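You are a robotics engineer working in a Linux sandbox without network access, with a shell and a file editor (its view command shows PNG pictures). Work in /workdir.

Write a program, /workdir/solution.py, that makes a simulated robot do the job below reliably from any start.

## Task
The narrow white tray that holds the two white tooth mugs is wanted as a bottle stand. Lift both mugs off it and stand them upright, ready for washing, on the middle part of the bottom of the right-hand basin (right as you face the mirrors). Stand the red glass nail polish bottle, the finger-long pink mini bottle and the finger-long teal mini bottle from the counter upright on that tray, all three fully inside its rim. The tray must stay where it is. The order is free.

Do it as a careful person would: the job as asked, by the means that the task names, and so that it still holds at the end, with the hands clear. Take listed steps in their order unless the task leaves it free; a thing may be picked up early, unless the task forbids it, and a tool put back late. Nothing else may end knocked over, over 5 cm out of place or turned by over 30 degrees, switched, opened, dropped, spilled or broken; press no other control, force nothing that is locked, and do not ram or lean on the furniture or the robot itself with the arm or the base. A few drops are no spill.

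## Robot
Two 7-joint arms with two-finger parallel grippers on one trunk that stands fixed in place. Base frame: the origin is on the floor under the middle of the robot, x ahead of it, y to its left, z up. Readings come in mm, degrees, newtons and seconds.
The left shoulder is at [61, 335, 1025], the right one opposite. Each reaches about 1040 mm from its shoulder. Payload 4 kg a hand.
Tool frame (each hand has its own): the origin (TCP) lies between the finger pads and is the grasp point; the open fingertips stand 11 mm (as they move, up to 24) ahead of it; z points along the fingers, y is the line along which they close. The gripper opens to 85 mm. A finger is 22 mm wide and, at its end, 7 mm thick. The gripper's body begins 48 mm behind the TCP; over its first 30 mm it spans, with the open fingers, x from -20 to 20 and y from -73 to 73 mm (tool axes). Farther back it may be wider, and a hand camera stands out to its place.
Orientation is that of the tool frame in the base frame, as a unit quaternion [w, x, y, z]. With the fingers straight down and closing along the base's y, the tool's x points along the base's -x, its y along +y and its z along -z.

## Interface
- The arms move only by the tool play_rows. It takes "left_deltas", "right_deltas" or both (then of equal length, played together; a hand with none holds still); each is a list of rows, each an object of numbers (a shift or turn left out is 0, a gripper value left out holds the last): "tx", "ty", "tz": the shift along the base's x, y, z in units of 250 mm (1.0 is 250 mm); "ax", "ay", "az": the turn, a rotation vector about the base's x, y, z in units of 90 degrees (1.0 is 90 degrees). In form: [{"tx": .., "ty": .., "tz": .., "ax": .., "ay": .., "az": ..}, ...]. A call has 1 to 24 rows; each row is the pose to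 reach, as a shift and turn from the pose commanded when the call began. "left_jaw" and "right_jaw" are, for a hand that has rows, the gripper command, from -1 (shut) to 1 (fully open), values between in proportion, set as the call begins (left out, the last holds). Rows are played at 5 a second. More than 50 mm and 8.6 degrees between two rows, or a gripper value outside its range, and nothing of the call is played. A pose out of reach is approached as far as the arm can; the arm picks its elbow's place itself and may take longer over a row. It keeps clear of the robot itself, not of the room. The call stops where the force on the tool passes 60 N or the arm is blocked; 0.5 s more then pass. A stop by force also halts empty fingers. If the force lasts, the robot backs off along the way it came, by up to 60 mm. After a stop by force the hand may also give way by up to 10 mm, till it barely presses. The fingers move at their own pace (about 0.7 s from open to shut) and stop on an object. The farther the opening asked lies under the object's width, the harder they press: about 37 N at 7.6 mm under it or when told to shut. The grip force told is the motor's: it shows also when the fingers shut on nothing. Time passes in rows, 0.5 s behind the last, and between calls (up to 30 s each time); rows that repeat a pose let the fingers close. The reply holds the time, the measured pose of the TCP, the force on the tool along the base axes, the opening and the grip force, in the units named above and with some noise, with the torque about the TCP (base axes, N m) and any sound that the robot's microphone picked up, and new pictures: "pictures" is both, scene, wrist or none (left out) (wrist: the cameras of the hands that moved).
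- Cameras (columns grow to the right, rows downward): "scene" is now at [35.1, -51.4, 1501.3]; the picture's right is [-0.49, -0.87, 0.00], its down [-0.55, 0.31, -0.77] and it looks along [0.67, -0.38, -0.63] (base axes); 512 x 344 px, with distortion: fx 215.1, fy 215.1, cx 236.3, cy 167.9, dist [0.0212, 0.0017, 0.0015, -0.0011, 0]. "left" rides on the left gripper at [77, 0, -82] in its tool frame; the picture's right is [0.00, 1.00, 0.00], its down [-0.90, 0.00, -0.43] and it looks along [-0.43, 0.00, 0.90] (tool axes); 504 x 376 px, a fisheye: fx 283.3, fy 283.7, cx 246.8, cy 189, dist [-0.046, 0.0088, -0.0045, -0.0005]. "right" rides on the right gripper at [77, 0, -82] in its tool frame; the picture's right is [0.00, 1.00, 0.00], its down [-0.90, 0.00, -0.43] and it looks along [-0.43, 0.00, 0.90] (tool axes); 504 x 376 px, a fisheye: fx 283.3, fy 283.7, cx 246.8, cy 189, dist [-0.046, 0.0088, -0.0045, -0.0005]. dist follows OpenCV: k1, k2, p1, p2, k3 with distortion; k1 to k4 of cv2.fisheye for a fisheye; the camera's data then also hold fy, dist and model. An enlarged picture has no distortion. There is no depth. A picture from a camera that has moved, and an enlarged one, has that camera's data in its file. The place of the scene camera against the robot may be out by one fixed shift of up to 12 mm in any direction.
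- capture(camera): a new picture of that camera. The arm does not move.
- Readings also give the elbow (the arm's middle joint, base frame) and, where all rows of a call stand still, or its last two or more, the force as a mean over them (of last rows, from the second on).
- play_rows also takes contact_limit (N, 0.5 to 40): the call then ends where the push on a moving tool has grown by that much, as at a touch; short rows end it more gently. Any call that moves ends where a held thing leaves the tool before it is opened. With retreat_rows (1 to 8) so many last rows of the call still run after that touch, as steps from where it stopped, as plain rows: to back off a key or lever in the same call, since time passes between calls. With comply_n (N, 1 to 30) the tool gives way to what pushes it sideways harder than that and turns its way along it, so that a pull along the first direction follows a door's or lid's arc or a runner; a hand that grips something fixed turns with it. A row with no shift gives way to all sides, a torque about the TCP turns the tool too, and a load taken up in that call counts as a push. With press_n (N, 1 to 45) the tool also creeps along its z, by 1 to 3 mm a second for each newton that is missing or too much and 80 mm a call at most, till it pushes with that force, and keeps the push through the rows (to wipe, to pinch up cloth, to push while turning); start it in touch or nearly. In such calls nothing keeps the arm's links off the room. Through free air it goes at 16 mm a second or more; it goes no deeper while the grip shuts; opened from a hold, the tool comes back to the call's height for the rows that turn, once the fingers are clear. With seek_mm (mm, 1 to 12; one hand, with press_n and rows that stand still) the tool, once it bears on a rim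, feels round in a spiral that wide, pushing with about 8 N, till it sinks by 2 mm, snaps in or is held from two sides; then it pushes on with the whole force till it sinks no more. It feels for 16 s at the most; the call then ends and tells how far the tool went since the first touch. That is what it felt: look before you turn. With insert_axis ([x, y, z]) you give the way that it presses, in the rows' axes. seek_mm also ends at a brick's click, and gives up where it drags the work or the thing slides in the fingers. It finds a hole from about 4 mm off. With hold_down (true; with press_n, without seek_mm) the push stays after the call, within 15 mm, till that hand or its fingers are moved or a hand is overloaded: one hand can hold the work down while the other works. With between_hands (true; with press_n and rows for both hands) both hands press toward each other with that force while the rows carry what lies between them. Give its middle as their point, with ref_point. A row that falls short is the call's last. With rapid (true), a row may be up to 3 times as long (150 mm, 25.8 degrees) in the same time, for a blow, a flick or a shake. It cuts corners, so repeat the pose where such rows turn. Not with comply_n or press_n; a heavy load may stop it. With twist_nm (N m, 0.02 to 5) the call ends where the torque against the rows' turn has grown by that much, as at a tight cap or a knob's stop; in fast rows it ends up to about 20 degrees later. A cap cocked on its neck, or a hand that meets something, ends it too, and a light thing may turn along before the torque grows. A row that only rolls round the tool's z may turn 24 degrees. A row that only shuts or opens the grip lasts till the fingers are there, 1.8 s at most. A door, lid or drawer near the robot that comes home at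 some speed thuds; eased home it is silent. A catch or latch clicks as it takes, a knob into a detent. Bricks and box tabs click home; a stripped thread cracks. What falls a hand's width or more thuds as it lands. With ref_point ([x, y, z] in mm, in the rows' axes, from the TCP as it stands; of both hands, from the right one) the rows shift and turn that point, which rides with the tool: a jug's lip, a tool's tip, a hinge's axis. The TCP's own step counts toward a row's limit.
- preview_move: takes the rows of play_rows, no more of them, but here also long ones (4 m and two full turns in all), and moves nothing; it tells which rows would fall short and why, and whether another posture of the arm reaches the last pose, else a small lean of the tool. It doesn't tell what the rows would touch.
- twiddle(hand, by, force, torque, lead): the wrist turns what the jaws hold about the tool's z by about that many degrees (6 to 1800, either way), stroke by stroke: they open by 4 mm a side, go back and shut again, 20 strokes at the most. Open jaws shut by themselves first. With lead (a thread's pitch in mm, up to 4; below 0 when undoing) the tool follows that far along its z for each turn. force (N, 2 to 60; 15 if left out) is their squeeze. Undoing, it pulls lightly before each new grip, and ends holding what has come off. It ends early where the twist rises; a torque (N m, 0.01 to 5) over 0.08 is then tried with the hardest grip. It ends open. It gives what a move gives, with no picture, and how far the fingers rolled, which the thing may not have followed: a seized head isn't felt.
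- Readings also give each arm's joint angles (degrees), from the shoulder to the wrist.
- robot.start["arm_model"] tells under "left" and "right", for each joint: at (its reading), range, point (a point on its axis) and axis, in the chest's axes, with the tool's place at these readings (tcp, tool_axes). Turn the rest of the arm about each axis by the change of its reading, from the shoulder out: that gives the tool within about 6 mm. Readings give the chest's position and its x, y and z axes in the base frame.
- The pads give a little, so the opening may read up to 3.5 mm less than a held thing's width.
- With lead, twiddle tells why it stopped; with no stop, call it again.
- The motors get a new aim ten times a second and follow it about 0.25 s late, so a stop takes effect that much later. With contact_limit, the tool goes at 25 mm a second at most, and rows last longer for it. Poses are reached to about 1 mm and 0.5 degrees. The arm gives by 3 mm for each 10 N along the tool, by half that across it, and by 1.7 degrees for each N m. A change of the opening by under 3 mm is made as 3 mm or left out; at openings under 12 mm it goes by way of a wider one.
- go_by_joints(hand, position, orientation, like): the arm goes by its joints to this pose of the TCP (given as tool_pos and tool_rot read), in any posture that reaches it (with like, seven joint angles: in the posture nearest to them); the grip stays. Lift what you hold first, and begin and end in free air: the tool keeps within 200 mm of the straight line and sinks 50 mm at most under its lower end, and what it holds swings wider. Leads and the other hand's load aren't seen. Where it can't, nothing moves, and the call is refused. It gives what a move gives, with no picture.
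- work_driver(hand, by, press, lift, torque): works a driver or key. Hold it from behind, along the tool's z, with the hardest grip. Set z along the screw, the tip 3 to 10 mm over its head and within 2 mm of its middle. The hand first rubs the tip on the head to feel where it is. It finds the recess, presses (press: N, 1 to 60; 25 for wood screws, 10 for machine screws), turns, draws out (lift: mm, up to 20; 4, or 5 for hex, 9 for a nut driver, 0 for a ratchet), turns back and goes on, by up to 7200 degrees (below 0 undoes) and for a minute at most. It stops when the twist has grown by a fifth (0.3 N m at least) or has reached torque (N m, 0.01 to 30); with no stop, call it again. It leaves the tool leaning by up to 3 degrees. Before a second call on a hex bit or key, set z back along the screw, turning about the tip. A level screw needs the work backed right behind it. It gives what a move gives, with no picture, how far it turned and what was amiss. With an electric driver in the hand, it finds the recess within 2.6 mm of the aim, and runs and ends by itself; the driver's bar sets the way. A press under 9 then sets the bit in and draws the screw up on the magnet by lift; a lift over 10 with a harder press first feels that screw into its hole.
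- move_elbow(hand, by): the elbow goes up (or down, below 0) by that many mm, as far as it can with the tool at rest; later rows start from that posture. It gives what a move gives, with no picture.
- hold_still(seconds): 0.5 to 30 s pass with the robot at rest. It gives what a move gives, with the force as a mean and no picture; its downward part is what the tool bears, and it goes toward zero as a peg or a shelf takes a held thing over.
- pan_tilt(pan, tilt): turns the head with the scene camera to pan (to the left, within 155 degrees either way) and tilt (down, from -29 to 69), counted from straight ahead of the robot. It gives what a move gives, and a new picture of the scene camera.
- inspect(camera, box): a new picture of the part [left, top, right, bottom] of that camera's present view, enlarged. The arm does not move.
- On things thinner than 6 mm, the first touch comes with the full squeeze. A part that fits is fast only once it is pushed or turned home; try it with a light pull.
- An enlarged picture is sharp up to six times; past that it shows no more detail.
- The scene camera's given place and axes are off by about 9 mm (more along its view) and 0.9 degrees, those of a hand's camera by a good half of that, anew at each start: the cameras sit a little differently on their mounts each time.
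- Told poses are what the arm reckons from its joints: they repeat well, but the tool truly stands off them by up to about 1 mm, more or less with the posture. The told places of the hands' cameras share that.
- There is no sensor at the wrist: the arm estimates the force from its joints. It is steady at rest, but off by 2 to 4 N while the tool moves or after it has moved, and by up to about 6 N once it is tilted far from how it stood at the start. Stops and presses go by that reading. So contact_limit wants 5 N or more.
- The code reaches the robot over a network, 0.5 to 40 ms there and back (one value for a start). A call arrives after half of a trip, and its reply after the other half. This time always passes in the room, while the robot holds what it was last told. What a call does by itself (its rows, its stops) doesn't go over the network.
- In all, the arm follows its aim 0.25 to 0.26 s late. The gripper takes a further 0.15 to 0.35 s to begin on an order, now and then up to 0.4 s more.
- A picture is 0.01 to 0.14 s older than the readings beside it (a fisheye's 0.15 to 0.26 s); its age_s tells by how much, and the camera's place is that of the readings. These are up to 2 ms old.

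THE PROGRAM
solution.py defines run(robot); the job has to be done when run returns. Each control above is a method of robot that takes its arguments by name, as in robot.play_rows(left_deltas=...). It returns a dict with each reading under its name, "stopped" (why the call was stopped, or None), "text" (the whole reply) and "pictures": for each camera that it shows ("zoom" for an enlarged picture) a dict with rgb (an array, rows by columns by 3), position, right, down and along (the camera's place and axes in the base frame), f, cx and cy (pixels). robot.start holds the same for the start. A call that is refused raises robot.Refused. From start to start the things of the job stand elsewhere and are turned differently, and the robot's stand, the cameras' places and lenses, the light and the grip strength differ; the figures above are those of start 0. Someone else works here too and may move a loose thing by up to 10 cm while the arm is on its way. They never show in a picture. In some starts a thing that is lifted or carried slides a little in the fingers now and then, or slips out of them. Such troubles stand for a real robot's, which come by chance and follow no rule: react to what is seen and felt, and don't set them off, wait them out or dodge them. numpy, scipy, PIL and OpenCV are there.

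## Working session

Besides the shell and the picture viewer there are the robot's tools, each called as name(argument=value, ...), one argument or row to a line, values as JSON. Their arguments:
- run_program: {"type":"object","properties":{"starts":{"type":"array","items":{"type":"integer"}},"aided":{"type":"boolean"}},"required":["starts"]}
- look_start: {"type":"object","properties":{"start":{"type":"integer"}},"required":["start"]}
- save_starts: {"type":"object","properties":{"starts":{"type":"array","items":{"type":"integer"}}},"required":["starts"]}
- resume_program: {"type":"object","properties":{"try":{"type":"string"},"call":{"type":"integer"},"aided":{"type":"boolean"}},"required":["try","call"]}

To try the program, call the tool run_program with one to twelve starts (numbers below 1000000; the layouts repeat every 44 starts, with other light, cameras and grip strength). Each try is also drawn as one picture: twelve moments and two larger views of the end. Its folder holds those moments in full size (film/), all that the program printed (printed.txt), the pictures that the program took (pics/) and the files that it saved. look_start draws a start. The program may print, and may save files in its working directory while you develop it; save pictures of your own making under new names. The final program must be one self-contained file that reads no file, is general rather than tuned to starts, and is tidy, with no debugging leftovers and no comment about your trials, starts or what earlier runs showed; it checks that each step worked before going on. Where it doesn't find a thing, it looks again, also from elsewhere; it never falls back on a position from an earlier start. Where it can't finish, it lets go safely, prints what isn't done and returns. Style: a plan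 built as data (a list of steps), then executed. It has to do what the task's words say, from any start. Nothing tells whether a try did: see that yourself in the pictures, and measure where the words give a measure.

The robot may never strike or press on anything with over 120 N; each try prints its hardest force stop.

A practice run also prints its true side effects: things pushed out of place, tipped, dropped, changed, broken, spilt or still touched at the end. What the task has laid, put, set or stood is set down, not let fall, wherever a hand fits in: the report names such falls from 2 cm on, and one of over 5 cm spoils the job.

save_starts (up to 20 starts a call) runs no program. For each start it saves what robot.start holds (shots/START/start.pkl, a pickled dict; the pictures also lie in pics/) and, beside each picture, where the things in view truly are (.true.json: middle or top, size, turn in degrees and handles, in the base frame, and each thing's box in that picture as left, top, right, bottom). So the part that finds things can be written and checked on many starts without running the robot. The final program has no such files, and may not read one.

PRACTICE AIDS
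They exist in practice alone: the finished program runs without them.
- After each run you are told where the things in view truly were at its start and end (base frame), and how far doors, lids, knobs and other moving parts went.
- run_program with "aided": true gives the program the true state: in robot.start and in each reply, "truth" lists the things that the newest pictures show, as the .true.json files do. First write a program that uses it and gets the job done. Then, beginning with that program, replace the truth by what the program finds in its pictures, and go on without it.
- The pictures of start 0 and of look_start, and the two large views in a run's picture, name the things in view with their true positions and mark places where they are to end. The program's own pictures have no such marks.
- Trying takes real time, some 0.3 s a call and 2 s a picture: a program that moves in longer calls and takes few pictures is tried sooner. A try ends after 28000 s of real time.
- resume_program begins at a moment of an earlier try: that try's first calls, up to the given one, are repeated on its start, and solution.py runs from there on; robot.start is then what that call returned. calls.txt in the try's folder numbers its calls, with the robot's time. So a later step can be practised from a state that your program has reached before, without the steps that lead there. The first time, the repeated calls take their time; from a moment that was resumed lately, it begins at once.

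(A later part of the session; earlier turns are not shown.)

View /workdir/v/sheet0.png

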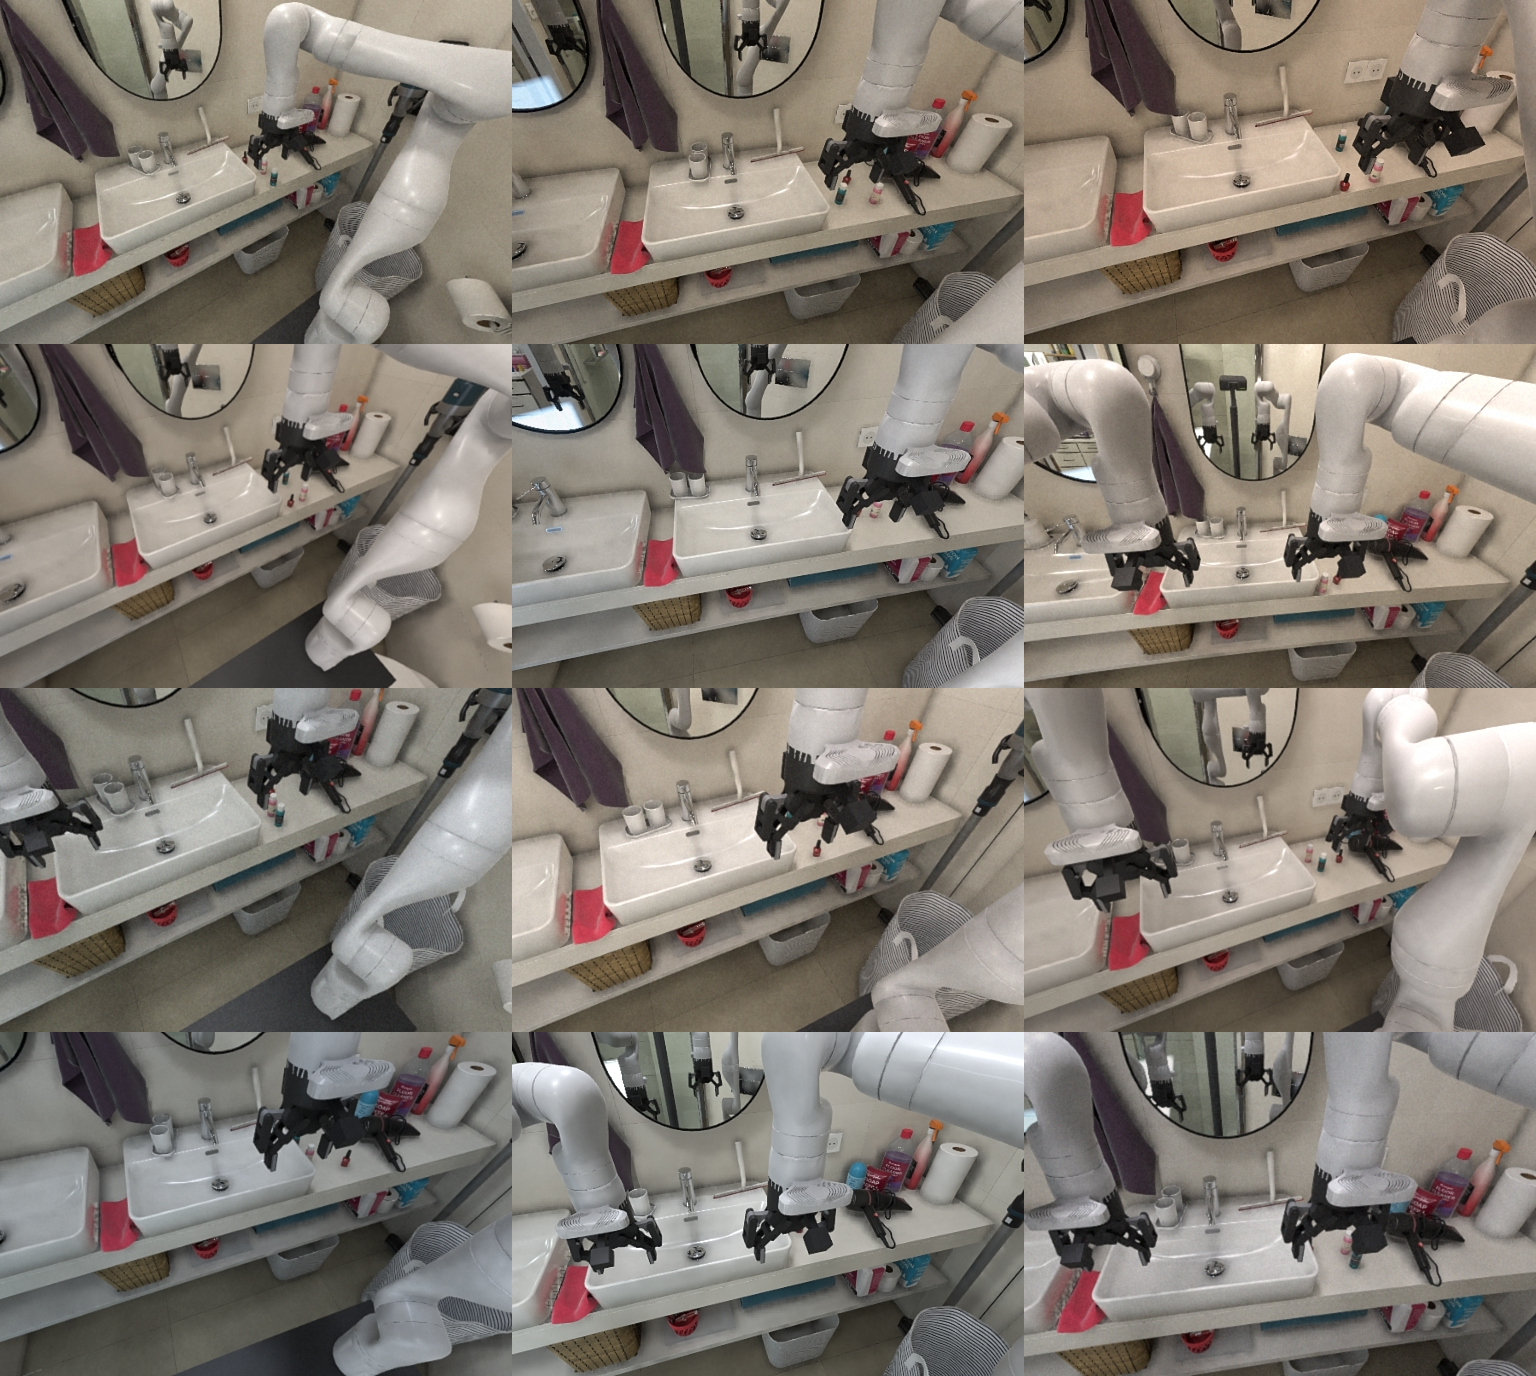

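```bash
cd /workdir; python3 -c "
import pickle,numpy as np,json
from PIL import Image
rows=[]
for n in [13,17,18,32,33]:
    p=pickle.load(open(f'shots/{n}/start.pkl','rb'))['pictures']
    r=[]
    for c in ['scene','left','right']:
        a=np.zeros((376,512,3),np.uint8); im=p[c]['rgb']; a[:im.shape[0],:im.shape[1]]=im; r.append(a)
    rows.append(np.hstack(r))
Image.fromarray(np.vstack(rows)).save('v/rot.png')
seen=set()
import glob
for n in [13,14,18,31,42]:
  for f in sorted(glob.glob(f'shots/{n}/pics/*.true.json')):
    for t in json.load(open(f))['things']:
        k=(n,t['name'],str(t.get('centre',t.get('top'))))
        if k not in seen: seen.add(k); t.pop('box',None); print(n,t)
"
```

```text
13 {'name': 'tooth mug', 'centre': [660.0, -537.0, 967.0], 'size': [60.0, 57.0, 75.0], 'yaw': 135.0, 'tilt': 0, 'foot_top_z': [929.0, 1004.0]}
13 {'name': 'far basin', 'top': [351.0, -514.0, 827.0], 'size': [150.0, 300.0], 'yaw': 135.0}
13 {'name': 'tooth mug', 'centre': [707.0, -489.0, 967.0], 'size': [60.0, 57.0, 75.0], 'yaw': 135.0, 'tilt': 0, 'foot_top_z': [929.0, 1004.0]}
13 {'name': 'nail polish', 'centre': [185.0, -879.0, 848.0], 'size': [28.0, 28.0, 70.0], 'yaw': 18.0, 'tilt': 0, 'foot_top_z': [813.0, 883.0]}
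13 {'name': 'mug tray', 'centre': [684.0, -512.0, 931.0], 'size': [78.0, 150.0, 12.0], 'yaw': 135.0, 'tilt': 0, 'foot_top_z': [925.0, 937.0]}
13 {'name': 'mini body lotion bottle', 'centre': [91.0, -835.0, 859.0], 'size': [30.0, 30.0, 92.0], 'yaw': 16.0, 'tilt': 0, 'foot_top_z': [813.0, 905.0]}
13 {'name': 'mug tray', 'top': [684.0, -512.0, 929.0], 'size': [72.0, 144.0], 'yaw': 135.0}
13 {'name': 'mini shampoo bottle', 'centre': [40.0, -865.0, 859.0], 'size': [30.0, 30.0, 92.0], 'yaw': 20.0, 'tilt': 0, 'foot_top_z': [813.0, 905.0]}
13 {'name': 'far tap lever', 'centre': [482.0, -652.0, 1051.0], 'handles': [[444.0, -614.0, 1049.0]], 'moves': 'turns', 'axis': [0.71, 0.71, 0.0], 'pivot': [489.0, -659.0, 1041.0], 'now': -0.0, 'shut_open': [0.0, 25.0]}
13 {'name': 'far basin pop-up plug', 'centre': [378.0, -541.0, 843.0], 'handles': [[378.0, -541.0, 849.0]], 'moves': 'slides', 'axis': [0.0, 0.0, -1.0], 'now': -9.0, 'shut_open': [-9.0, 3.0]}
13 {'name': 'hand towel', 'centre': [720.0, -496.0, 1220.0], 'corners': [[626.0, -537.0, 1006.0], [659.0, -598.0, 1116.0], [810.0, -455.0, 1102.0], [674.0, -402.0, 1240.0]], 'top_z': 1490.0, 'own_corners': [[770.0, -488.0, 982.0], [629.0, -553.0, 996.0], [807.0, -462.0, 1235.0], [674.0, -402.0, 1240.0]], 'lies_open': 0.08}
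13 {'name': 'squeegee', 'centre': [376.0, -830.0, 1016.0], 'size': [88.0, 240.0, 183.0], 'yaw': 143.0, 'tilt': 2, 'foot_top_z': [923.0, 1109.0]}
13 {'name': 'cleaning rag', 'centre': [588.0, -263.0, 825.0], 'corners': [[500.0, -230.0, 820.0], [619.0, -364.0, 821.0], [687.0, -289.0, 827.0], [550.0, -163.0, 824.0]], 'top_z': 855.0, 'own_corners': [[666.0, -310.0, 816.0], [551.0, -201.0, 816.0], [517.0, -238.0, 816.0], [633.0, -334.0, 816.0]], 'lies_open': 0.53}
13 {'name': 'mirror door', 'centre': [428.0, -687.0, 1552.0], 'handles': [[581.0, -537.0, 1560.0]], 'moves': 'turns', 'axis': [0.0, 0.0, 1.0], 'pivot': [305.0, -829.0, 1500.0], 'now': 0.0, 'shut_open': [0.0, 100.0]}
14 {'name': 'tooth mug', 'centre': [841.0, -4.0, 967.0], 'size': [60.0, 57.0, 75.0], 'yaw': -10.0, 'tilt': 0, 'foot_top_z': [929.0, 1004.0]}
14 {'name': 'far basin', 'top': [612.0, -165.0, 827.0], 'size': [150.0, 300.0], 'yaw': -180.0}
14 {'name': 'tooth mug', 'centre': [829.0, -69.0, 967.0], 'size': [60.0, 57.0, 75.0], 'yaw': -10.0, 'tilt': 0, 'foot_top_z': [929.0, 1004.0]}
14 {'name': 'nail polish', 'centre': [620.0, -484.0, 848.0], 'size': [28.0, 28.0, 70.0], 'yaw': 175.0, 'tilt': 0, 'foot_top_z': [813.0, 883.0]}
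14 {'name': 'mug tray', 'centre': [835.0, -38.0, 931.0], 'size': [78.0, 150.0, 12.0], 'yaw': -10.0, 'tilt': 0, 'foot_top_z': [925.0, 937.0]}
14 {'name': 'mini body lotion bottle', 'centre': [761.0, -691.0, 859.0], 'size': [30.0, 30.0, 92.0], 'yaw': -48.0, 'tilt': 0, 'foot_top_z': [813.0, 905.0]}
14 {'name': 'mug tray', 'top': [835.0, -38.0, 929.0], 'size': [72.0, 144.0], 'yaw': -10.0}
14 {'name': 'mini shampoo bottle', 'centre': [618.0, -642.0, 859.0], 'size': [30.0, 30.0, 92.0], 'yaw': -149.0, 'tilt': 0, 'foot_top_z': [813.0, 905.0]}
14 {'name': 'cleaning rag', 'centre': [602.0, 180.0, 825.0], 'corners': [[516.0, 141.0, 820.0], [695.0, 130.0, 821.0], [690.0, 232.0, 827.0], [505.0, 223.0, 824.0]], 'top_z': 855.0, 'own_corners': [[690.0, 202.0, 816.0], [532.0, 198.0, 816.0], [534.0, 147.0, 816.0], [684.0, 161.0, 816.0]], 'lies_open': 0.53}
14 {'name': 'far basin pop-up plug', 'centre': [650.0, -165.0, 843.0], 'handles': [[650.0, -165.0, 849.0]], 'moves': 'slides', 'axis': [0.0, 0.0, -1.0], 'now': -9.0, 'shut_open': [-9.0, 3.0]}
14 {'name': 'hand towel', 'centre': [859.0, 108.0, 1220.0], 'corners': [[824.0, 14.0, 1006.0], [889.0, -7.0, 1116.0], [895.0, 201.0, 1102.0], [761.0, 142.0, 1239.0]], 'top_z': 1490.0, 'own_corners': [[889.0, 150.0, 982.0], [838.0, 6.0, 996.0], [897.0, 194.0, 1235.0], [761.0, 142.0, 1239.0]], 'lies_open': 0.08}
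14 {'name': 'far tap lever', 'centre': [801.0, -170.0, 1051.0], 'handles': [[748.0, -170.0, 1049.0]], 'moves': 'turns', 'axis': [0.0, 1.0, 0.0], 'pivot': [812.0, -170.0, 1041.0], 'now': -0.0, 'shut_open': [0.0, 25.0]}
18 {'name': 'tooth mug', 'centre': [469.0, 713.0, 967.0], 'size': [60.0, 57.0, 75.0], 'yaw': 89.0, 'tilt': 0, 'foot_top_z': [929.0, 1004.0]}
18 {'name': 'far basin', 'top': [479.0, 457.0, 827.0], 'size': [150.0, 300.0], 'yaw': -135.0}
18 {'name': 'tooth mug', 'centre': [536.0, 712.0, 967.0], 'size': [60.0, 57.0, 75.0], 'yaw': 89.0, 'tilt': 0, 'foot_top_z': [929.0, 1004.0]}
18 {'name': 'nail polish', 'centre': [897.0, 197.0, 848.0], 'size': [28.0, 28.0, 70.0], 'yaw': 134.0, 'tilt': 0, 'foot_top_z': [813.0, 883.0]}
18 {'name': 'mug tray', 'centre': [504.0, 712.0, 931.0], 'size': [78.0, 150.0, 12.0], 'yaw': 89.0, 'tilt': 0, 'foot_top_z': [925.0, 937.0]}
18 {'name': 'mini body lotion bottle', 'centre': [824.0, 83.0, 859.0], 'size': [30.0, 30.0, 92.0], 'yaw': -2.0, 'tilt': 0, 'foot_top_z': [813.0, 905.0]}
18 {'name': 'mug tray', 'top': [504.0, 712.0, 929.0], 'size': [72.0, 144.0], 'yaw': 89.0}
18 {'name': 'mini shampoo bottle', 'centre': [774.0, 314.0, 859.0], 'size': [30.0, 30.0, 92.0], 'yaw': 165.0, 'tilt': 0, 'foot_top_z': [813.0, 905.0]}
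18 {'name': 'far tap lever', 'centre': [616.0, 588.0, 1051.0], 'handles': [[578.0, 550.0, 1049.0]], 'moves': 'turns', 'axis': [-0.71, 0.71, 0.0], 'pivot': [624.0, 595.0, 1041.0], 'now': -0.0, 'shut_open': [0.0, 25.0]}
18 {'name': 'far basin pop-up plug', 'centre': [506.0, 484.0, 843.0], 'handles': [[506.0, 484.0, 849.0]], 'moves': 'slides', 'axis': [0.0, 0.0, -1.0], 'now': -9.0, 'shut_open': [-9.0, 3.0]}
18 {'name': 'hand towel', 'centre': [460.0, 826.0, 1220.0], 'corners': [[484.0, 736.0, 1015.0], [562.0, 765.0, 1116.0], [419.0, 916.0, 1102.0], [367.0, 780.0, 1239.0]], 'top_z': 1490.0, 'own_corners': [[452.0, 876.0, 982.0], [515.0, 740.0, 996.0], [426.0, 913.0, 1235.0], [367.0, 780.0, 1239.0]], 'lies_open': 0.08}
18 {'name': 'cleaning rag', 'centre': [228.0, 694.0, 825.0], 'corners': [[195.0, 606.0, 820.0], [329.0, 725.0, 821.0], [253.0, 794.0, 827.0], [128.0, 656.0, 824.0]], 'top_z': 855.0, 'own_corners': [[275.0, 772.0, 816.0], [165.0, 657.0, 816.0], [203.0, 623.0, 816.0], [299.0, 739.0, 816.0]], 'lies_open': 0.53}
18 {'name': 'squeegee', 'centre': [795.0, 482.0, 1016.0], 'size': [88.0, 240.0, 183.0], 'yaw': -127.0, 'tilt': 2, 'foot_top_z': [923.0, 1109.0]}
31 {'name': 'tooth mug', 'centre': [834.0, -50.0, 967.0], 'size': [60.0, 57.0, 75.0], 'yaw': -177.0, 'tilt': 0, 'foot_top_z': [929.0, 1004.0]}
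31 {'name': 'far basin', 'top': [612.0, -215.0, 827.0], 'size': [150.0, 300.0], 'yaw': -180.0}
31 {'name': 'tooth mug', 'centre': [830.0, 17.0, 967.0], 'size': [60.0, 57.0, 75.0], 'yaw': -177.0, 'tilt': 0, 'foot_top_z': [929.0, 1004.0]}
31 {'name': 'nail polish', 'centre': [581.0, -573.0, 848.0], 'size': [28.0, 28.0, 70.0], 'yaw': 147.0, 'tilt': 0, 'foot_top_z': [813.0, 883.0]}
31 {'name': 'mug tray', 'centre': [832.0, -15.0, 931.0], 'size': [78.0, 150.0, 12.0], 'yaw': -177.0, 'tilt': 0, 'foot_top_z': [925.0, 937.0]}
31 {'name': 'mini body lotion bottle', 'centre': [570.0, -716.0, 859.0], 'size': [30.0, 30.0, 92.0], 'yaw': -97.0, 'tilt': 0, 'foot_top_z': [813.0, 905.0]}
31 {'name': 'mug tray', 'top': [832.0, -15.0, 929.0], 'size': [72.0, 144.0], 'yaw': -177.0}
31 {'name': 'mini shampoo bottle', 'centre': [759.0, -596.0, 859.0], 'size': [30.0, 30.0, 92.0], 'yaw': -178.0, 'tilt': 0, 'foot_top_z': [813.0, 905.0]}
31 {'name': 'far basin pop-up plug', 'centre': [650.0, -215.0, 843.0], 'handles': [[650.0, -215.0, 849.0]], 'moves': 'slides', 'axis': [0.0, 0.0, -1.0], 'now': -9.0, 'shut_open': [-9.0, 3.0]}
31 {'name': 'squeegee', 'centre': [853.0, -421.0, 1016.0], 'size': [88.0, 240.0, 183.0], 'yaw': -172.0, 'tilt': 2, 'foot_top_z': [923.0, 1109.0]}
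31 {'name': 'far tap lever', 'centre': [801.0, -220.0, 1051.0], 'handles': [[748.0, -220.0, 1049.0]], 'moves': 'turns', 'axis': [0.0, 1.0, 0.0], 'pivot': [812.0, -220.0, 1041.0], 'now': -0.0, 'shut_open': [0.0, 25.0]}
31 {'name': 'near tap lever', 'centre': [801.0, 471.0, 1051.0], 'handles': [[748.0, 497.0, 1049.0]], 'moves': 'turns', 'axis': [0.0, 1.0, 0.0], 'pivot': [812.0, 470.0, 1041.0], 'now': -0.0, 'shut_open': [0.0, 25.0]}
31 {'name': 'near basin pop-up plug', 'centre': [650.0, 475.0, 843.0], 'handles': [[650.0, 475.0, 849.0]], 'moves': 'slides', 'axis': [0.0, 0.0, -1.0], 'now': -9.0, 'shut_open': [-9.0, 3.0]}
42 {'name': 'tooth mug', 'centre': [836.0, -25.0, 967.0], 'size': [60.0, 57.0, 75.0], 'yaw': -147.0, 'tilt': 0, 'foot_top_z': [929.0, 1004.0]}
42 {'name': 'far basin', 'top': [612.0, -165.0, 827.0], 'size': [150.0, 300.0], 'yaw': 180.0}
42 {'name': 'tooth mug', 'centre': [799.0, 31.0, 967.0], 'size': [60.0, 57.0, 75.0], 'yaw': -147.0, 'tilt': 0, 'foot_top_z': [929.0, 1004.0]}
42 {'name': 'nail polish', 'centre': [584.0, -503.0, 848.0], 'size': [28.0, 28.0, 70.0], 'yaw': -161.0, 'tilt': 0, 'foot_top_z': [813.0, 883.0]}
42 {'name': 'mug tray', 'centre': [817.0, 5.0, 931.0], 'size': [78.0, 150.0, 12.0], 'yaw': -147.0, 'tilt': 0, 'foot_top_z': [925.0, 937.0]}
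42 {'name': 'mini body lotion bottle', 'centre': [612.0, -692.0, 859.0], 'size': [30.0, 30.0, 92.0], 'yaw': 85.0, 'tilt': 0, 'foot_top_z': [813.0, 905.0]}
42 {'name': 'mug tray', 'top': [817.0, 5.0, 929.0], 'size': [72.0, 144.0], 'yaw': -147.0}
42 {'name': 'mini shampoo bottle', 'centre': [559.0, -666.0, 859.0], 'size': [30.0, 30.0, 92.0], 'yaw': 56.0, 'tilt': 0, 'foot_top_z': [813.0, 905.0]}
42 {'name': 'near basin pop-up plug', 'centre': [650.0, 525.0, 843.0], 'handles': [[650.0, 525.0, 849.0]], 'moves': 'slides', 'axis': [0.0, 0.0, -1.0], 'now': -9.0, 'shut_open': [-9.0, 3.0]}
42 {'name': 'near tap lever', 'centre': [801.0, 521.0, 1051.0], 'handles': [[748.0, 547.0, 1049.0]], 'moves': 'turns', 'axis': [0.0, 1.0, 0.0], 'pivot': [812.0, 520.0, 1041.0], 'now': -0.0, 'shut_open': [0.0, 25.0]}
42 {'name': 'hand soap pump', 'centre': [818.0, 689.0, 1081.0], 'handles': [[822.0, 697.0, 1089.0]], 'moves': 'slides', 'axis': [0.0, 0.0, -1.0], 'now': -0.0, 'shut_open': [0.0, 13.0]}
42 {'name': 'hand soap dispenser', 'centre': [822.0, 697.0, 992.0], 'size': [64.0, 64.0, 127.0], 'yaw': -30.0, 'tilt': 0, 'foot_top_z': [929.0, 1056.0]}
42 {'name': 'soap tray', 'centre': [822.0, 722.0, 931.0], 'size': [82.0, 130.0, 12.0], 'yaw': 180.0, 'tilt': 0, 'foot_top_z': [925.0, 937.0]}
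```

View /workdir/v/rot.png

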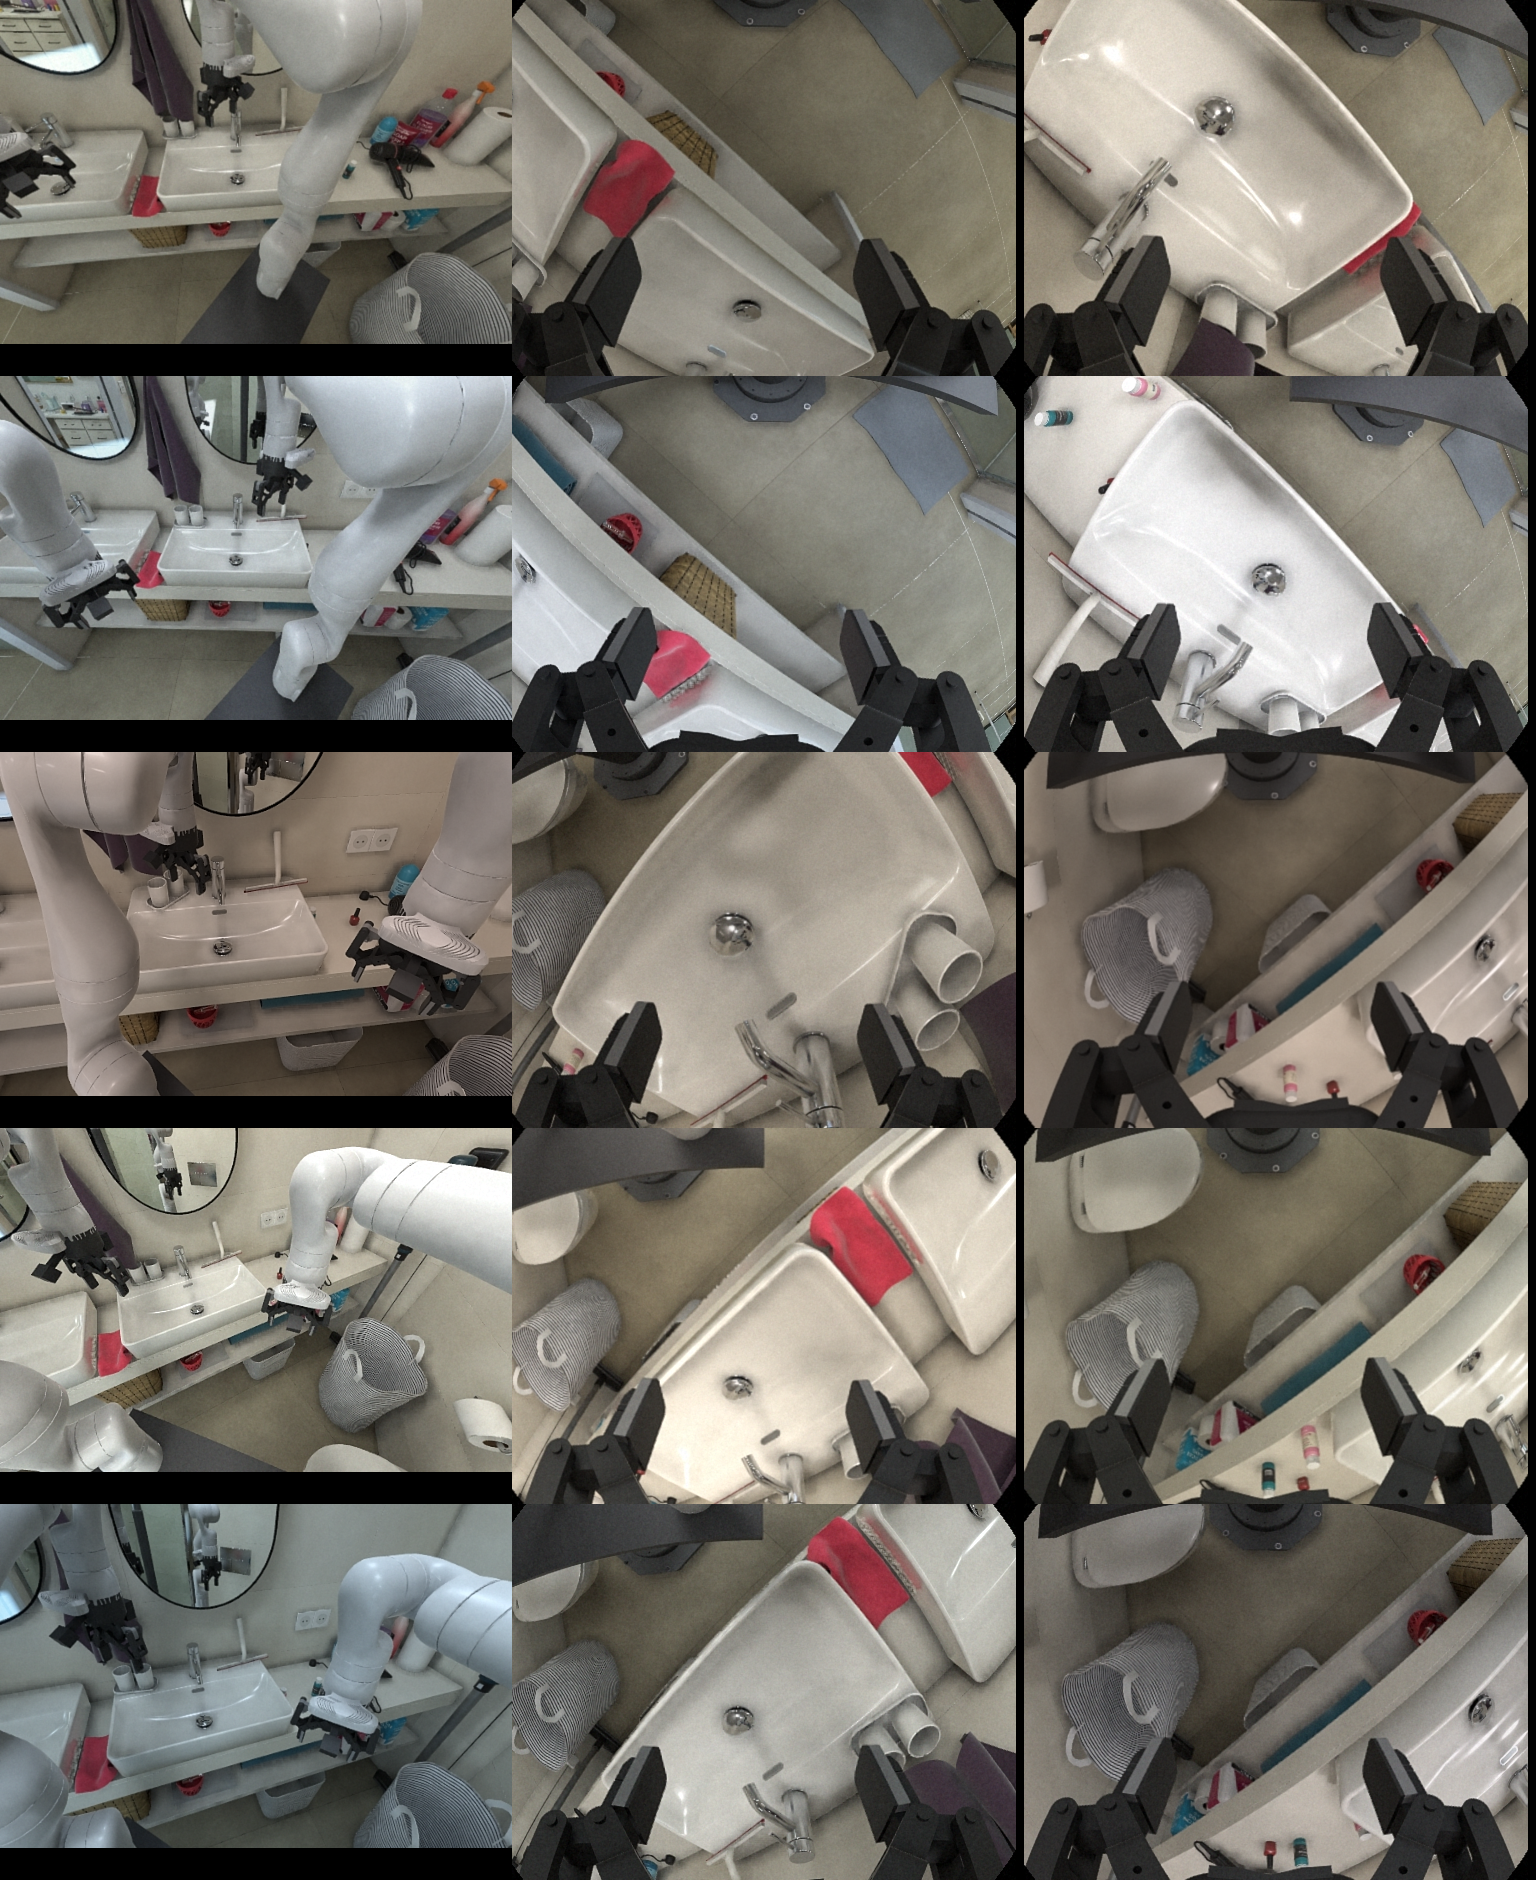

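```bash
cd /workdir; cat > truth.py <<'E'
import json,pickle,os
import numpy as np
def things(n):
    T={}
    for c in ['scene','right','left']:
        for t in json.load(open(f'/workdir/shots/{n}/pics/000_{c}.true.json'))['things']:
            p=t.get('centre',t.get('top'))
            T[(t['name'],tuple(p))]=t
    return list(T.values())
def frame(T):
    b=[t for t in T if t['name']=='far basin'][0]
    a=np.radians((b['yaw']+360)%360-180)
    R=np.array([[np.cos(a),-np.sin(a),0],[np.sin(a),np.cos(a),0],[0,0,1]])
    return np.array([b['top'][0],b['top'][1],0]),R,np.degrees(a)
if __name__=='__main__':
  for n in range(44):
    T=things(n); o,R,a=frame(T)
    s=f'{n:2d} base({o[0]:.0f},{o[1]:.0f},{a:.0f}) '
    for nm in ['mug tray','nail polish','mini body lotion bottle','mini shampoo bottle']:
        for t in T:
            if t['name']==nm and 'centre' in t:
                p=R.T@(np.array(t['centre'])-o)
                s+=f"| {nm[:9]} {p[0]:4.0f},{p[1]:4.0f}"+(f" ax{(t['yaw']+90-a+90)%180-90:4.0f}" if nm=='mug tray' else '')
    print(s)
E
python3 truth.py
```

```text
 0 base(662,-165,0) | mug tray  203,  99 ax  28| nail poli  137,-370| mini body   17,-404| mini sham  -72,-396
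 1 base(612,-115,0) | mug tray  196, 104 ax  -8| nail poli  113,-482| mini body   -8,-527| mini sham   19,-398
 2 base(662,-165,0) | mug tray  209, 132 ax  49| nail poli  -73,-326| mini body  -62,-446| mini sham  120,-412
 3 base(612,-215,0) | mug tray  206, 124 ax  12| nail poli  -56,-372| mini body  -49,-449| mini sham   96,-454
 4 base(662,-165,0) | mug tray  213, 231 ax  82| nail poli   78,-414| mini body   59,-478| mini sham    4,-330
 5 base(662,-15,0) | mug tray  210, 142 ax  75| nail poli  -36,-393| mini body  -69,-318| mini sham  146,-367
 6 base(612,-115,0) | mug tray  201,  92 ax  18| nail poli  120,-462| mini body   23,-402| mini sham  -35,-396
 7 base(662,-165,0) | mug tray  192, 132 ax -80| nail poli  -55,-402| mini body   94,-523| mini sham  133,-393
 8 base(612,-165,0) | mug tray  211, 166 ax  66| nail poli   87,-531| mini body  138,-398| mini sham   64,-419
 9 base(612,-165,0) | mug tray  202, 146 ax -15| nail poli   -1,-483| mini body   47,-349| mini sham  151,-348
10 base(662,-15,0) | mug tray  199, 188 ax  66| nail poli   61,-385| mini body  148,-529| mini sham   26,-314
11 base(612,35,0) | mug tray  200, 130 ax -10| nail poli   75,-315| mini body   63,-441| mini sham    1,-446
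12 base(612,-165,0) | mug tray  202,  98 ax -33| nail poli   86,-433| mini body  140,-528| mini sham  -53,-368
13 base(351,-514,-45) | mug tray  234, 237 ax -90| nail poli  141,-375| mini body   43,-411| mini sham   28,-468
14 base(612,-165,0) | mug tray  223, 127 ax  80| nail poli    8,-319| mini body  149,-526| mini sham    6,-477
15 base(612,-165,0) | mug tray  199, 108 ax  62| nail poli   12,-476| mini body  -48,-400| mini sham   19,-416
16 base(612,35,0) | mug tray  206, 189 ax  73| nail poli   45,-490| mini body   99,-344| mini sham  -20,-312
17 base(457,-479,-45) | mug tray  178, 212 ax  88| nail poli   95,-313| mini body  -64,-372| mini sham   75,-503
18 base(479,457,45) | mug tray  198, 163 ax -46| nail poli  112,-479| mini body  -21,-508| mini sham  107,-310
19 base(612,35,0) | mug tray  192, 122 ax -89| nail poli  117,-492| mini body   -2,-336| mini sham   56,-367
20 base(612,35,0) | mug tray  203, 202 ax -27| nail poli  157,-428| mini body   70,-378| mini sham  -63,-359
21 base(612,-65,0) | mug tray  201, 101 ax -41| nail poli   44,-421| mini body  -53,-434| mini sham  137,-313
22 base(612,-165,0) | mug tray  199, 217 ax -61| nail poli   78,-385| mini body  -78,-367| mini sham   40,-514
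23 base(612,-115,0) | mug tray  226, 113 ax  81| nail poli   68,-325| mini body  -67,-524| mini sham   37,-438
24 base(662,-165,0) | mug tray  209, 156 ax -52| mini body   45,-452| mini sham  -47,-326
25 base(612,-165,0) | mug tray  215, 188 ax  75| nail poli  -36,-515| mini body  -78,-395| mini sham   27,-369
26 base(612,-65,0) | mug tray  232, 190 ax -90| nail poli   58,-343| mini body  147,-507| mini sham  -51,-401
27 base(612,-215,0) | mug tray  203, 174 ax  33| nail poli   41,-480| mini body   10,-353| mini sham  -63,-400
28 base(662,-215,0) | mug tray  232, 190 ax -90| nail poli  -14,-537| mini body   78,-445| mini sham  -31,-321
29 base(612,-215,0) | mug tray  203, 141 ax  62| mini body  -45,-338
30 base(662,-165,0) | mug tray  203, 217 ax -63| nail poli  -57,-446| mini body   77,-522| mini sham   45,-453
31 base(612,-215,0) | mug tray  220, 200 ax -87| nail poli  -31,-358| mini body  -42,-501| mini sham  147,-381
32 base(549,387,45) | mug tray  236, 151 ax  87| nail poli   67,-473| mini body  -77,-337| mini sham  -45,-482
33 base(479,387,45) | mug tray  190, 214 ax  83| nail poli   13,-534| mini body   40,-313| mini sham   54,-479
34 base(612,-165,0) | mug tray  193, 215 ax -75| nail poli  -37,-533| mini body  -25,-365| mini sham   35,-473
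35 base(662,-165,0) | mug tray  172, 109 ax -87| nail poli  -71,-432| mini body  136,-498| mini sham   93,-367
36 base(612,35,0) | mug tray  208, 149 ax  71| nail poli  -60,-463| mini body  101,-497| mini sham   82,-403
37 base(612,-265,0) | mug tray  232, 108 ax -88| nail poli  -48,-479| mini body   17,-318| mini sham   16,-424
38 base(612,-165,0) | mug tray  210, 115 ax   3| nail poli   36,-536| mini body   87,-499| mini sham  115,-420
39 base(612,-165,0) | mug tray  194, 166 ax  89| nail poli   92,-532| mini body  -28,-330| mini sham   88,-378
40 base(712,-65,0) | mug tray  210, 211 ax  52| nail poli   58,-515| mini body  -78,-318| mini sham    3,-488
41 base(612,-165,0) | mug tray  198, 203 ax -68| nail poli   63,-430| mini body   17,-338| mini sham    8,-494
42 base(612,-165,0) | mug tray  205, 170 ax -57| nail poli  -28,-338| mini body    0,-527| mini sham  -53,-501
43 base(612,-115,0) | mug tray  196, 195 ax   8| nail poli  -77,-374| mini body  -17,-330| mini sham  102,-508
```

```bash
cd /workdir; cat > solution.py <<'E'
import numpy as np, pickle
from scipy.spatial.transform import Rotation as Rot
def run(robot):
    print([a for a in dir(robot) if not a.startswith('_')])
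    print(robot.start.keys())
    for t in robot.start['truth']: print(t)
    r=robot.play_rows(right_deltas=[{'tx':-0.1*i/5,'ty':-0.6*i/5} for i in range(1,6)])
    print(r['text']); print(r.keys())
    r=robot.pan_tilt(pan=-8,tilt=25)
    print(r['text'])
    print({k:v for k,v in r['pictures']['scene'].items() if k!='rgb'})
    for box in ([150,130,310,250],[170,160,260,225],[300,170,440,270],[190,200,330,290]):
        r=robot.inspect(camera='scene',box=box)
        print(r['text'])
        print({k:(v if k!='rgb' else v.shape) for k,v in r['pictures']['zoom'].items()})
    for t in r['truth']: print(t)
    r=robot.preview_move(right_deltas=[{'tx':1.5,'ty':1.5,'ay':-0.5}])
    print(r)
E
```

```text
(no output)
```

run_program(
  starts=[0],
  aided=true,
)

```text
start 0: the program ran to its end; ended at 3 s after 7 calls; force stops 0; side effects: none; picture: runs/005_start0/film.png
truly, at the start (base frame, mm): tooth mug middle [835.0, -82.0, 967.0], turned 118.0 degrees; far basin top [662.0, -165.0, 827.0], turned -180.0 degrees; tooth mug middle [894.0, -51.0, 967.0], turned 118.0 degrees; nail polish middle [799.0, -535.0, 848.0], turned 161.0 degrees; mug tray middle [865.0, -66.0, 931.0], turned 118.0 degrees; mini body lotion bottle middle [679.0, -569.0, 859.0], turned 87.0 degrees; mini shampoo bottle middle [590.0, -561.0, 859.0], turned -130.0 degrees
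truly, at the end (base frame, mm): tooth mug middle [835.0, -82.0, 967.0], turned 118.0 degrees; far basin top [662.0, -165.0, 827.0], turned -180.0 degrees; tooth mug middle [894.0, -51.0, 967.0], turned 118.0 degrees; nail polish middle [799.0, -535.0, 848.0], turned 161.0 degrees; mug tray middle [865.0, -66.0, 931.0], turned 118.0 degrees; mini body lotion bottle middle [679.0, -569.0, 859.0], turned 87.0 degrees; mini shampoo bottle middle [590.0, -561.0, 859.0], turned -130.0 degrees
902,  0.    ]), 'down': array([-0.4198,  0.0593, -0.9057]), 'along': array([ 0.8968, -0.1267, -0.424 ]), 'f': 747.3, 'cx': -202.2, 'cy': -6.3, 'age_s': 0.025, 'rgb': (346, 512, 3)}
3.67 times; it has an f, cx and cy of its own
{'position': array([  57.4,  -16.1, 1528.8]), 'right': array([-0.1399, -0.9902,  0.    ]), 'down': array([-0.4198,  0.0593, -0.9057]), 'along': array([ 0.8968, -0.1267, -0.424 ]), 'f': 789.0, 'cx': 169.3, 'cy': -107.7, 'age_s': 0.055, 'rgb': (346, 512, 3)}
{'name': 'tooth mug', 'centre': [835.0, -82.0, 967.0], 'size': [60.0, 57.0, 75.0], 'yaw': 118.0, 'tilt': 0, 'foot_top_z': [929.0, 1004.0]}
{'name': 'far basin', 'top': [662.0, -165.0, 827.0], 'size': [150.0, 300.0], 'yaw': -180.0}
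{'name': 'tooth mug', 'centre': [894.0, -51.0, 967.0], 'size': [60.0, 57.0, 75.0], 'yaw': 118.0, 'tilt': 0, 'foot_top_z': [929.0, 1004.0]}
{'name': 'nail polish', 'centre': [799.0, -535.0, 848.0], 'size': [28.0, 28.0, 70.0], 'yaw': 161.0, 'tilt': 0, 'foot_top_z': [813.0, 883.0]}
{'name': 'mug tray', 'centre': [865.0, -66.0, 931.0], 'size': [78.0, 150.0, 12.0], 'yaw': 118.0, 'tilt': 0, 'foot_top_z': [925.0, 937.0]}
{'name': 'mini body lotion bottle', 'centre': [679.0, -569.0, 859.0], 'size': [30.0, 30.0, 92.0], 'yaw': 87.0, 'tilt': 0, 'foot_top_z': [813.0, 905.0]}
{'name': 'mini shampoo bottle', 'centre': [590.0, -561.0, 859.0], 'size': [30.0, 30.0, 92.0], 'yaw': -130.0, 'tilt': 0, 'foot_top_z': [813.0, 905.0]}
{'stopped': None, 'text': 'every row is in reach', 'every row is in reach': '', 'truth': [{'name': 'tooth mug', 'centre': [835.0, -82.0, 967.0], 'size': [60.0, 57.0, 75.0], 'yaw': 118.0, 'tilt': 0, 'foot_top_z': [929.0, 1004.0]}, {'name': 'far basin', 'top': [662.0, -165.0, 827.0], 'size': [150.0, 300.0], 'yaw': -180.0}, {'name': 'tooth mug', 'centre': [894.0, -51.0, 967.0], 'size': [60.0, 57.0, 75.0], 'yaw': 118.0, 'tilt': 0, 'foot_top_z': [929.0, 1004.0]}, {'name': 'nail polish', 'centre': [799.0, -535.0, 848.0], 'size': [28.0, 28.0, 70.0], 'yaw': 161.0, 'tilt': 0, 'foot_top_z': [813.0, 883.0]}, {'name': 'mug tray', 'centre': [865.0, -66.0, 931.0], 'size': [78.0, 150.0, 12.0], 'yaw': 118.0, 'tilt': 0, 'foot_top_z': [925.0, 937.0]}, {'name': 'mini body lotion bottle', 'centre': [679.0, -569.0, 859.0], 'size': [30.0, 30.0, 92.0], 'yaw': 87.0, 'tilt': 0, 'foot_top_z': [813.0, 905.0]}, {'name': 'mini shampoo bottle', 'centre': [590.0, -561.0, 859.0], 'size': [30.0, 30.0, 92.0], 'yaw': -130.0, 'tilt': 0, 'foot_top_z': [813.0, 905.0]}], 'pictures': {}}
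```

```bash
cd /workdir; ls runs/005_start0 runs/005_start0/*/; grep -v "^{'name" runs/005_start0/printed.txt | cut -c1-700 | head -50; cat runs/005_start0/calls.txt | cut -c1-300; python3 -c "
import glob,numpy as np
from PIL import Image
fs=sorted(glob.glob('runs/005_start0/pics/*.png'));print(fs)
fs=[f for f in fs if '000_' not in f]
W=Image.new('RGB',(1536,760))
for i,f in enumerate(fs): W.paste(Image.open(f),(i%3*512,i//3*380))
W.save('v/a.png')"
```

```text
runs/005_start0:
calls.txt
film
film.png
pics
printed.txt
solution.py

runs/005_start0/film/:
00_0s.png
01_0s.png
02_0s.png
03_3s.png
04_3s.png
05_3s.png
06_3s.png
07_3s.png
08_3s.png
09_3s.png
10_3s.png
11_3s.png

runs/005_start0/pics/:
000_left.json
000_left.png
000_right.json
000_right.png
000_scene.json
000_scene.png
002_scene.json
002_scene.png
003_zoom.json
003_zoom.png
004_zoom.json
004_zoom.png
005_zoom.json
005_zoom.png
006_zoom.json
006_zoom.png
['Refused', 'start']
dict_keys(['stopped', 'text', 'clock', 'left_tool_pos', 'left_tool_rot', 'left_ft_force', 'left_torque', 'left_gripper_width', 'left_gripper_force', 'left_joint angles', 'left_elbow', 'right_tool_pos', 'right_tool_rot', 'right_ft_force', 'right_torque', 'right_gripper_width', 'right_gripper_force', 'right_joint angles', 'right_elbow', 'chest position', 'chest axes', 'head pan, tilt', 'truth', 'pictures', 'arm_model'])
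clock: 1.5
left_tool_pos: [377.9, 475.1, 1177.1]
left_tool_rot: [0.0, 0.001, 1.0, 0.0]
left_ft_force: [0.4, -1.0, 0.4]
left_torque: [0.16, 0.12, 0.05]
left_gripper_width: 85.2
left_gripper_force: 0.1
left_joint angles: [11.2, 5.3, 41.2, 78.1, -3.5, 98.0, -150.6]
left_elbow: [103.9, 328.0, 1443.1]
right_tool_pos: [374.6, -519.9, 1149.2]
right_tool_rot: [0.001, 0.001, 1.0, 0.002]
right_ft_force: [1.4, 0.0, 0.1]
right_torque: [0.13, 0.24, 0.18]
right_gripper_width: 85.2
right_gripper_force: 0.2
right_joint angles: [95.7, -42.8, 67.3, 81.1, 42.2, 111.6, 163.2]
right_elbow: [96.8, -609.0, 1338.0]
right joints allow a turn about the tool's z of: [360.0, -10.0]
chest position: [0.0, 0.2, 1024.9]
chest axes: [[1.0, 0.0, 0.0], [0.0, 1.0, 0.0], [0.0, 0.0, 1.0]]
head pan, tilt: [-29.4, 39.4]
dict_keys(['stopped', 'text', 'clock', 'left_tool_pos', 'left_tool_rot', 'left_ft_force', 'left_torque', 'left_gripper_width', 'left_gripper_force', 'left_joint angles', 'left_elbow', 'right_tool_pos', 'right_tool_rot', 'right_ft_force', 'right_torque', 'right_gripper_width', 'right_gripper_force', 'right_joint angles', 'right_elbow', "right joints allow a turn about the tool's z of", 'chest position', 'chest axes', 'head pan, tilt', 'truth', 'pictures'])
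clock: 2.8
left_tool_pos: [378.0, 475.1, 1177.2]
left_tool_rot: [0.0, 0.001, 1.0, 0.0]
left_ft_force: [0.7, -0.9, 0.4]
left_torque: [0.17, 0.14, 0.05]
left_gripper_width: 85.2
left_gripper_force: 0.0
left_joint angles: [11.2, 5.3, 41.2, 78.1, -3.5, 98.0, -150.6]
left_elbow: [103.2, 328.0, 1443.0]
right_tool_pos: [374.9, -519.1, 1149.3]
right_tool_rot: [0.001, 0.001, 1.0, 0.001]
right_ft_force: [1.3, -0.3, -0.4]
right_torque: [0.19, 0.28, 0.16]
right_gripper_width: 85.2
right_gripper_force: 0.0
right_joint angles: [95.8, -42.6, 67.4, 81.2, 42.2, 111.6, 163.1]
right_elbow: [98.0, -608.1, 1338.9]
chest position: [0.0, 0.2, 1024.9]
chest axes: [[1.0, 0.0, 0.0], [0.0, 1.0, 0.0], [0.0, 0.0, 1.0]]
head pan, tilt: [-8.0, 25.1]
{'position': array([  57.4,  -16.1, 1528.8]), 'right': array([-0.14  , -0.9902,  0.    ]), 'down': array([-0.4199,  0.0594, -0.9056]), 'along': array([ 0.8967, -0.1268, -0.424 ]), 'f': 215.1, 'cx': 236.3, 'cy': 167.9, 'fy': 215.1, 'dist': array([ 0.0212,  0.0017,  0.0015, -0.0011,  0.    ]), 'model': 'radial', 'age_s': 0.039}
2.89 times; it has an f, cx and cy of its own
{'position': array([  57.4,  -16.1, 1528.8]), 'right': array([-0.1399, -0.9902,  0.    ]), 'down': array([-0.4198,  0.0593, -0.9057]), 'along': array([ 0.8967, -0.1267, -0.424 ]), 'f': 621.5, 'cx': 273.7, 'cy': 109.4, 'age_s': 0.045, 'rgb': (346, 512, 3)}
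5.33 times; it has an f, cx and cy of its own
{'position': array([  57.4,  -16.1, 1528.8]), 'right': array([-0.1399, -0.9902,  0.    ]), 'down': array([-0.4198,  0.0593, -0.9057]), 'along': array([ 0.8968, -0.1267, -0.424 ]), 'f': 1146.2, 'cx': 369.0, 'cy': 42.1, 'age_s': 0.052, 'rgb': (346, 512, 3)}
3.47 times; it has an f, cx and cy of its own
1 1.5 s play_rows
2 2.8 s pan_tilt
3 2.9 s inspect
4 2.9 s inspect
5 2.9 s inspect
6 3.0 s inspect
7 3.0 s preview_move
['runs/005_start0/pics/000_left.png', 'runs/005_start0/pics/000_right.png', 'runs/005_start0/pics/000_scene.png', 'runs/005_start0/pics/002_scene.png', 'runs/005_start0/pics/003_zoom.png', 'runs/005_start0/pics/004_zoom.png', 'runs/005_start0/pics/005_zoom.png', 'runs/005_start0/pics/006_zoom.png']
```

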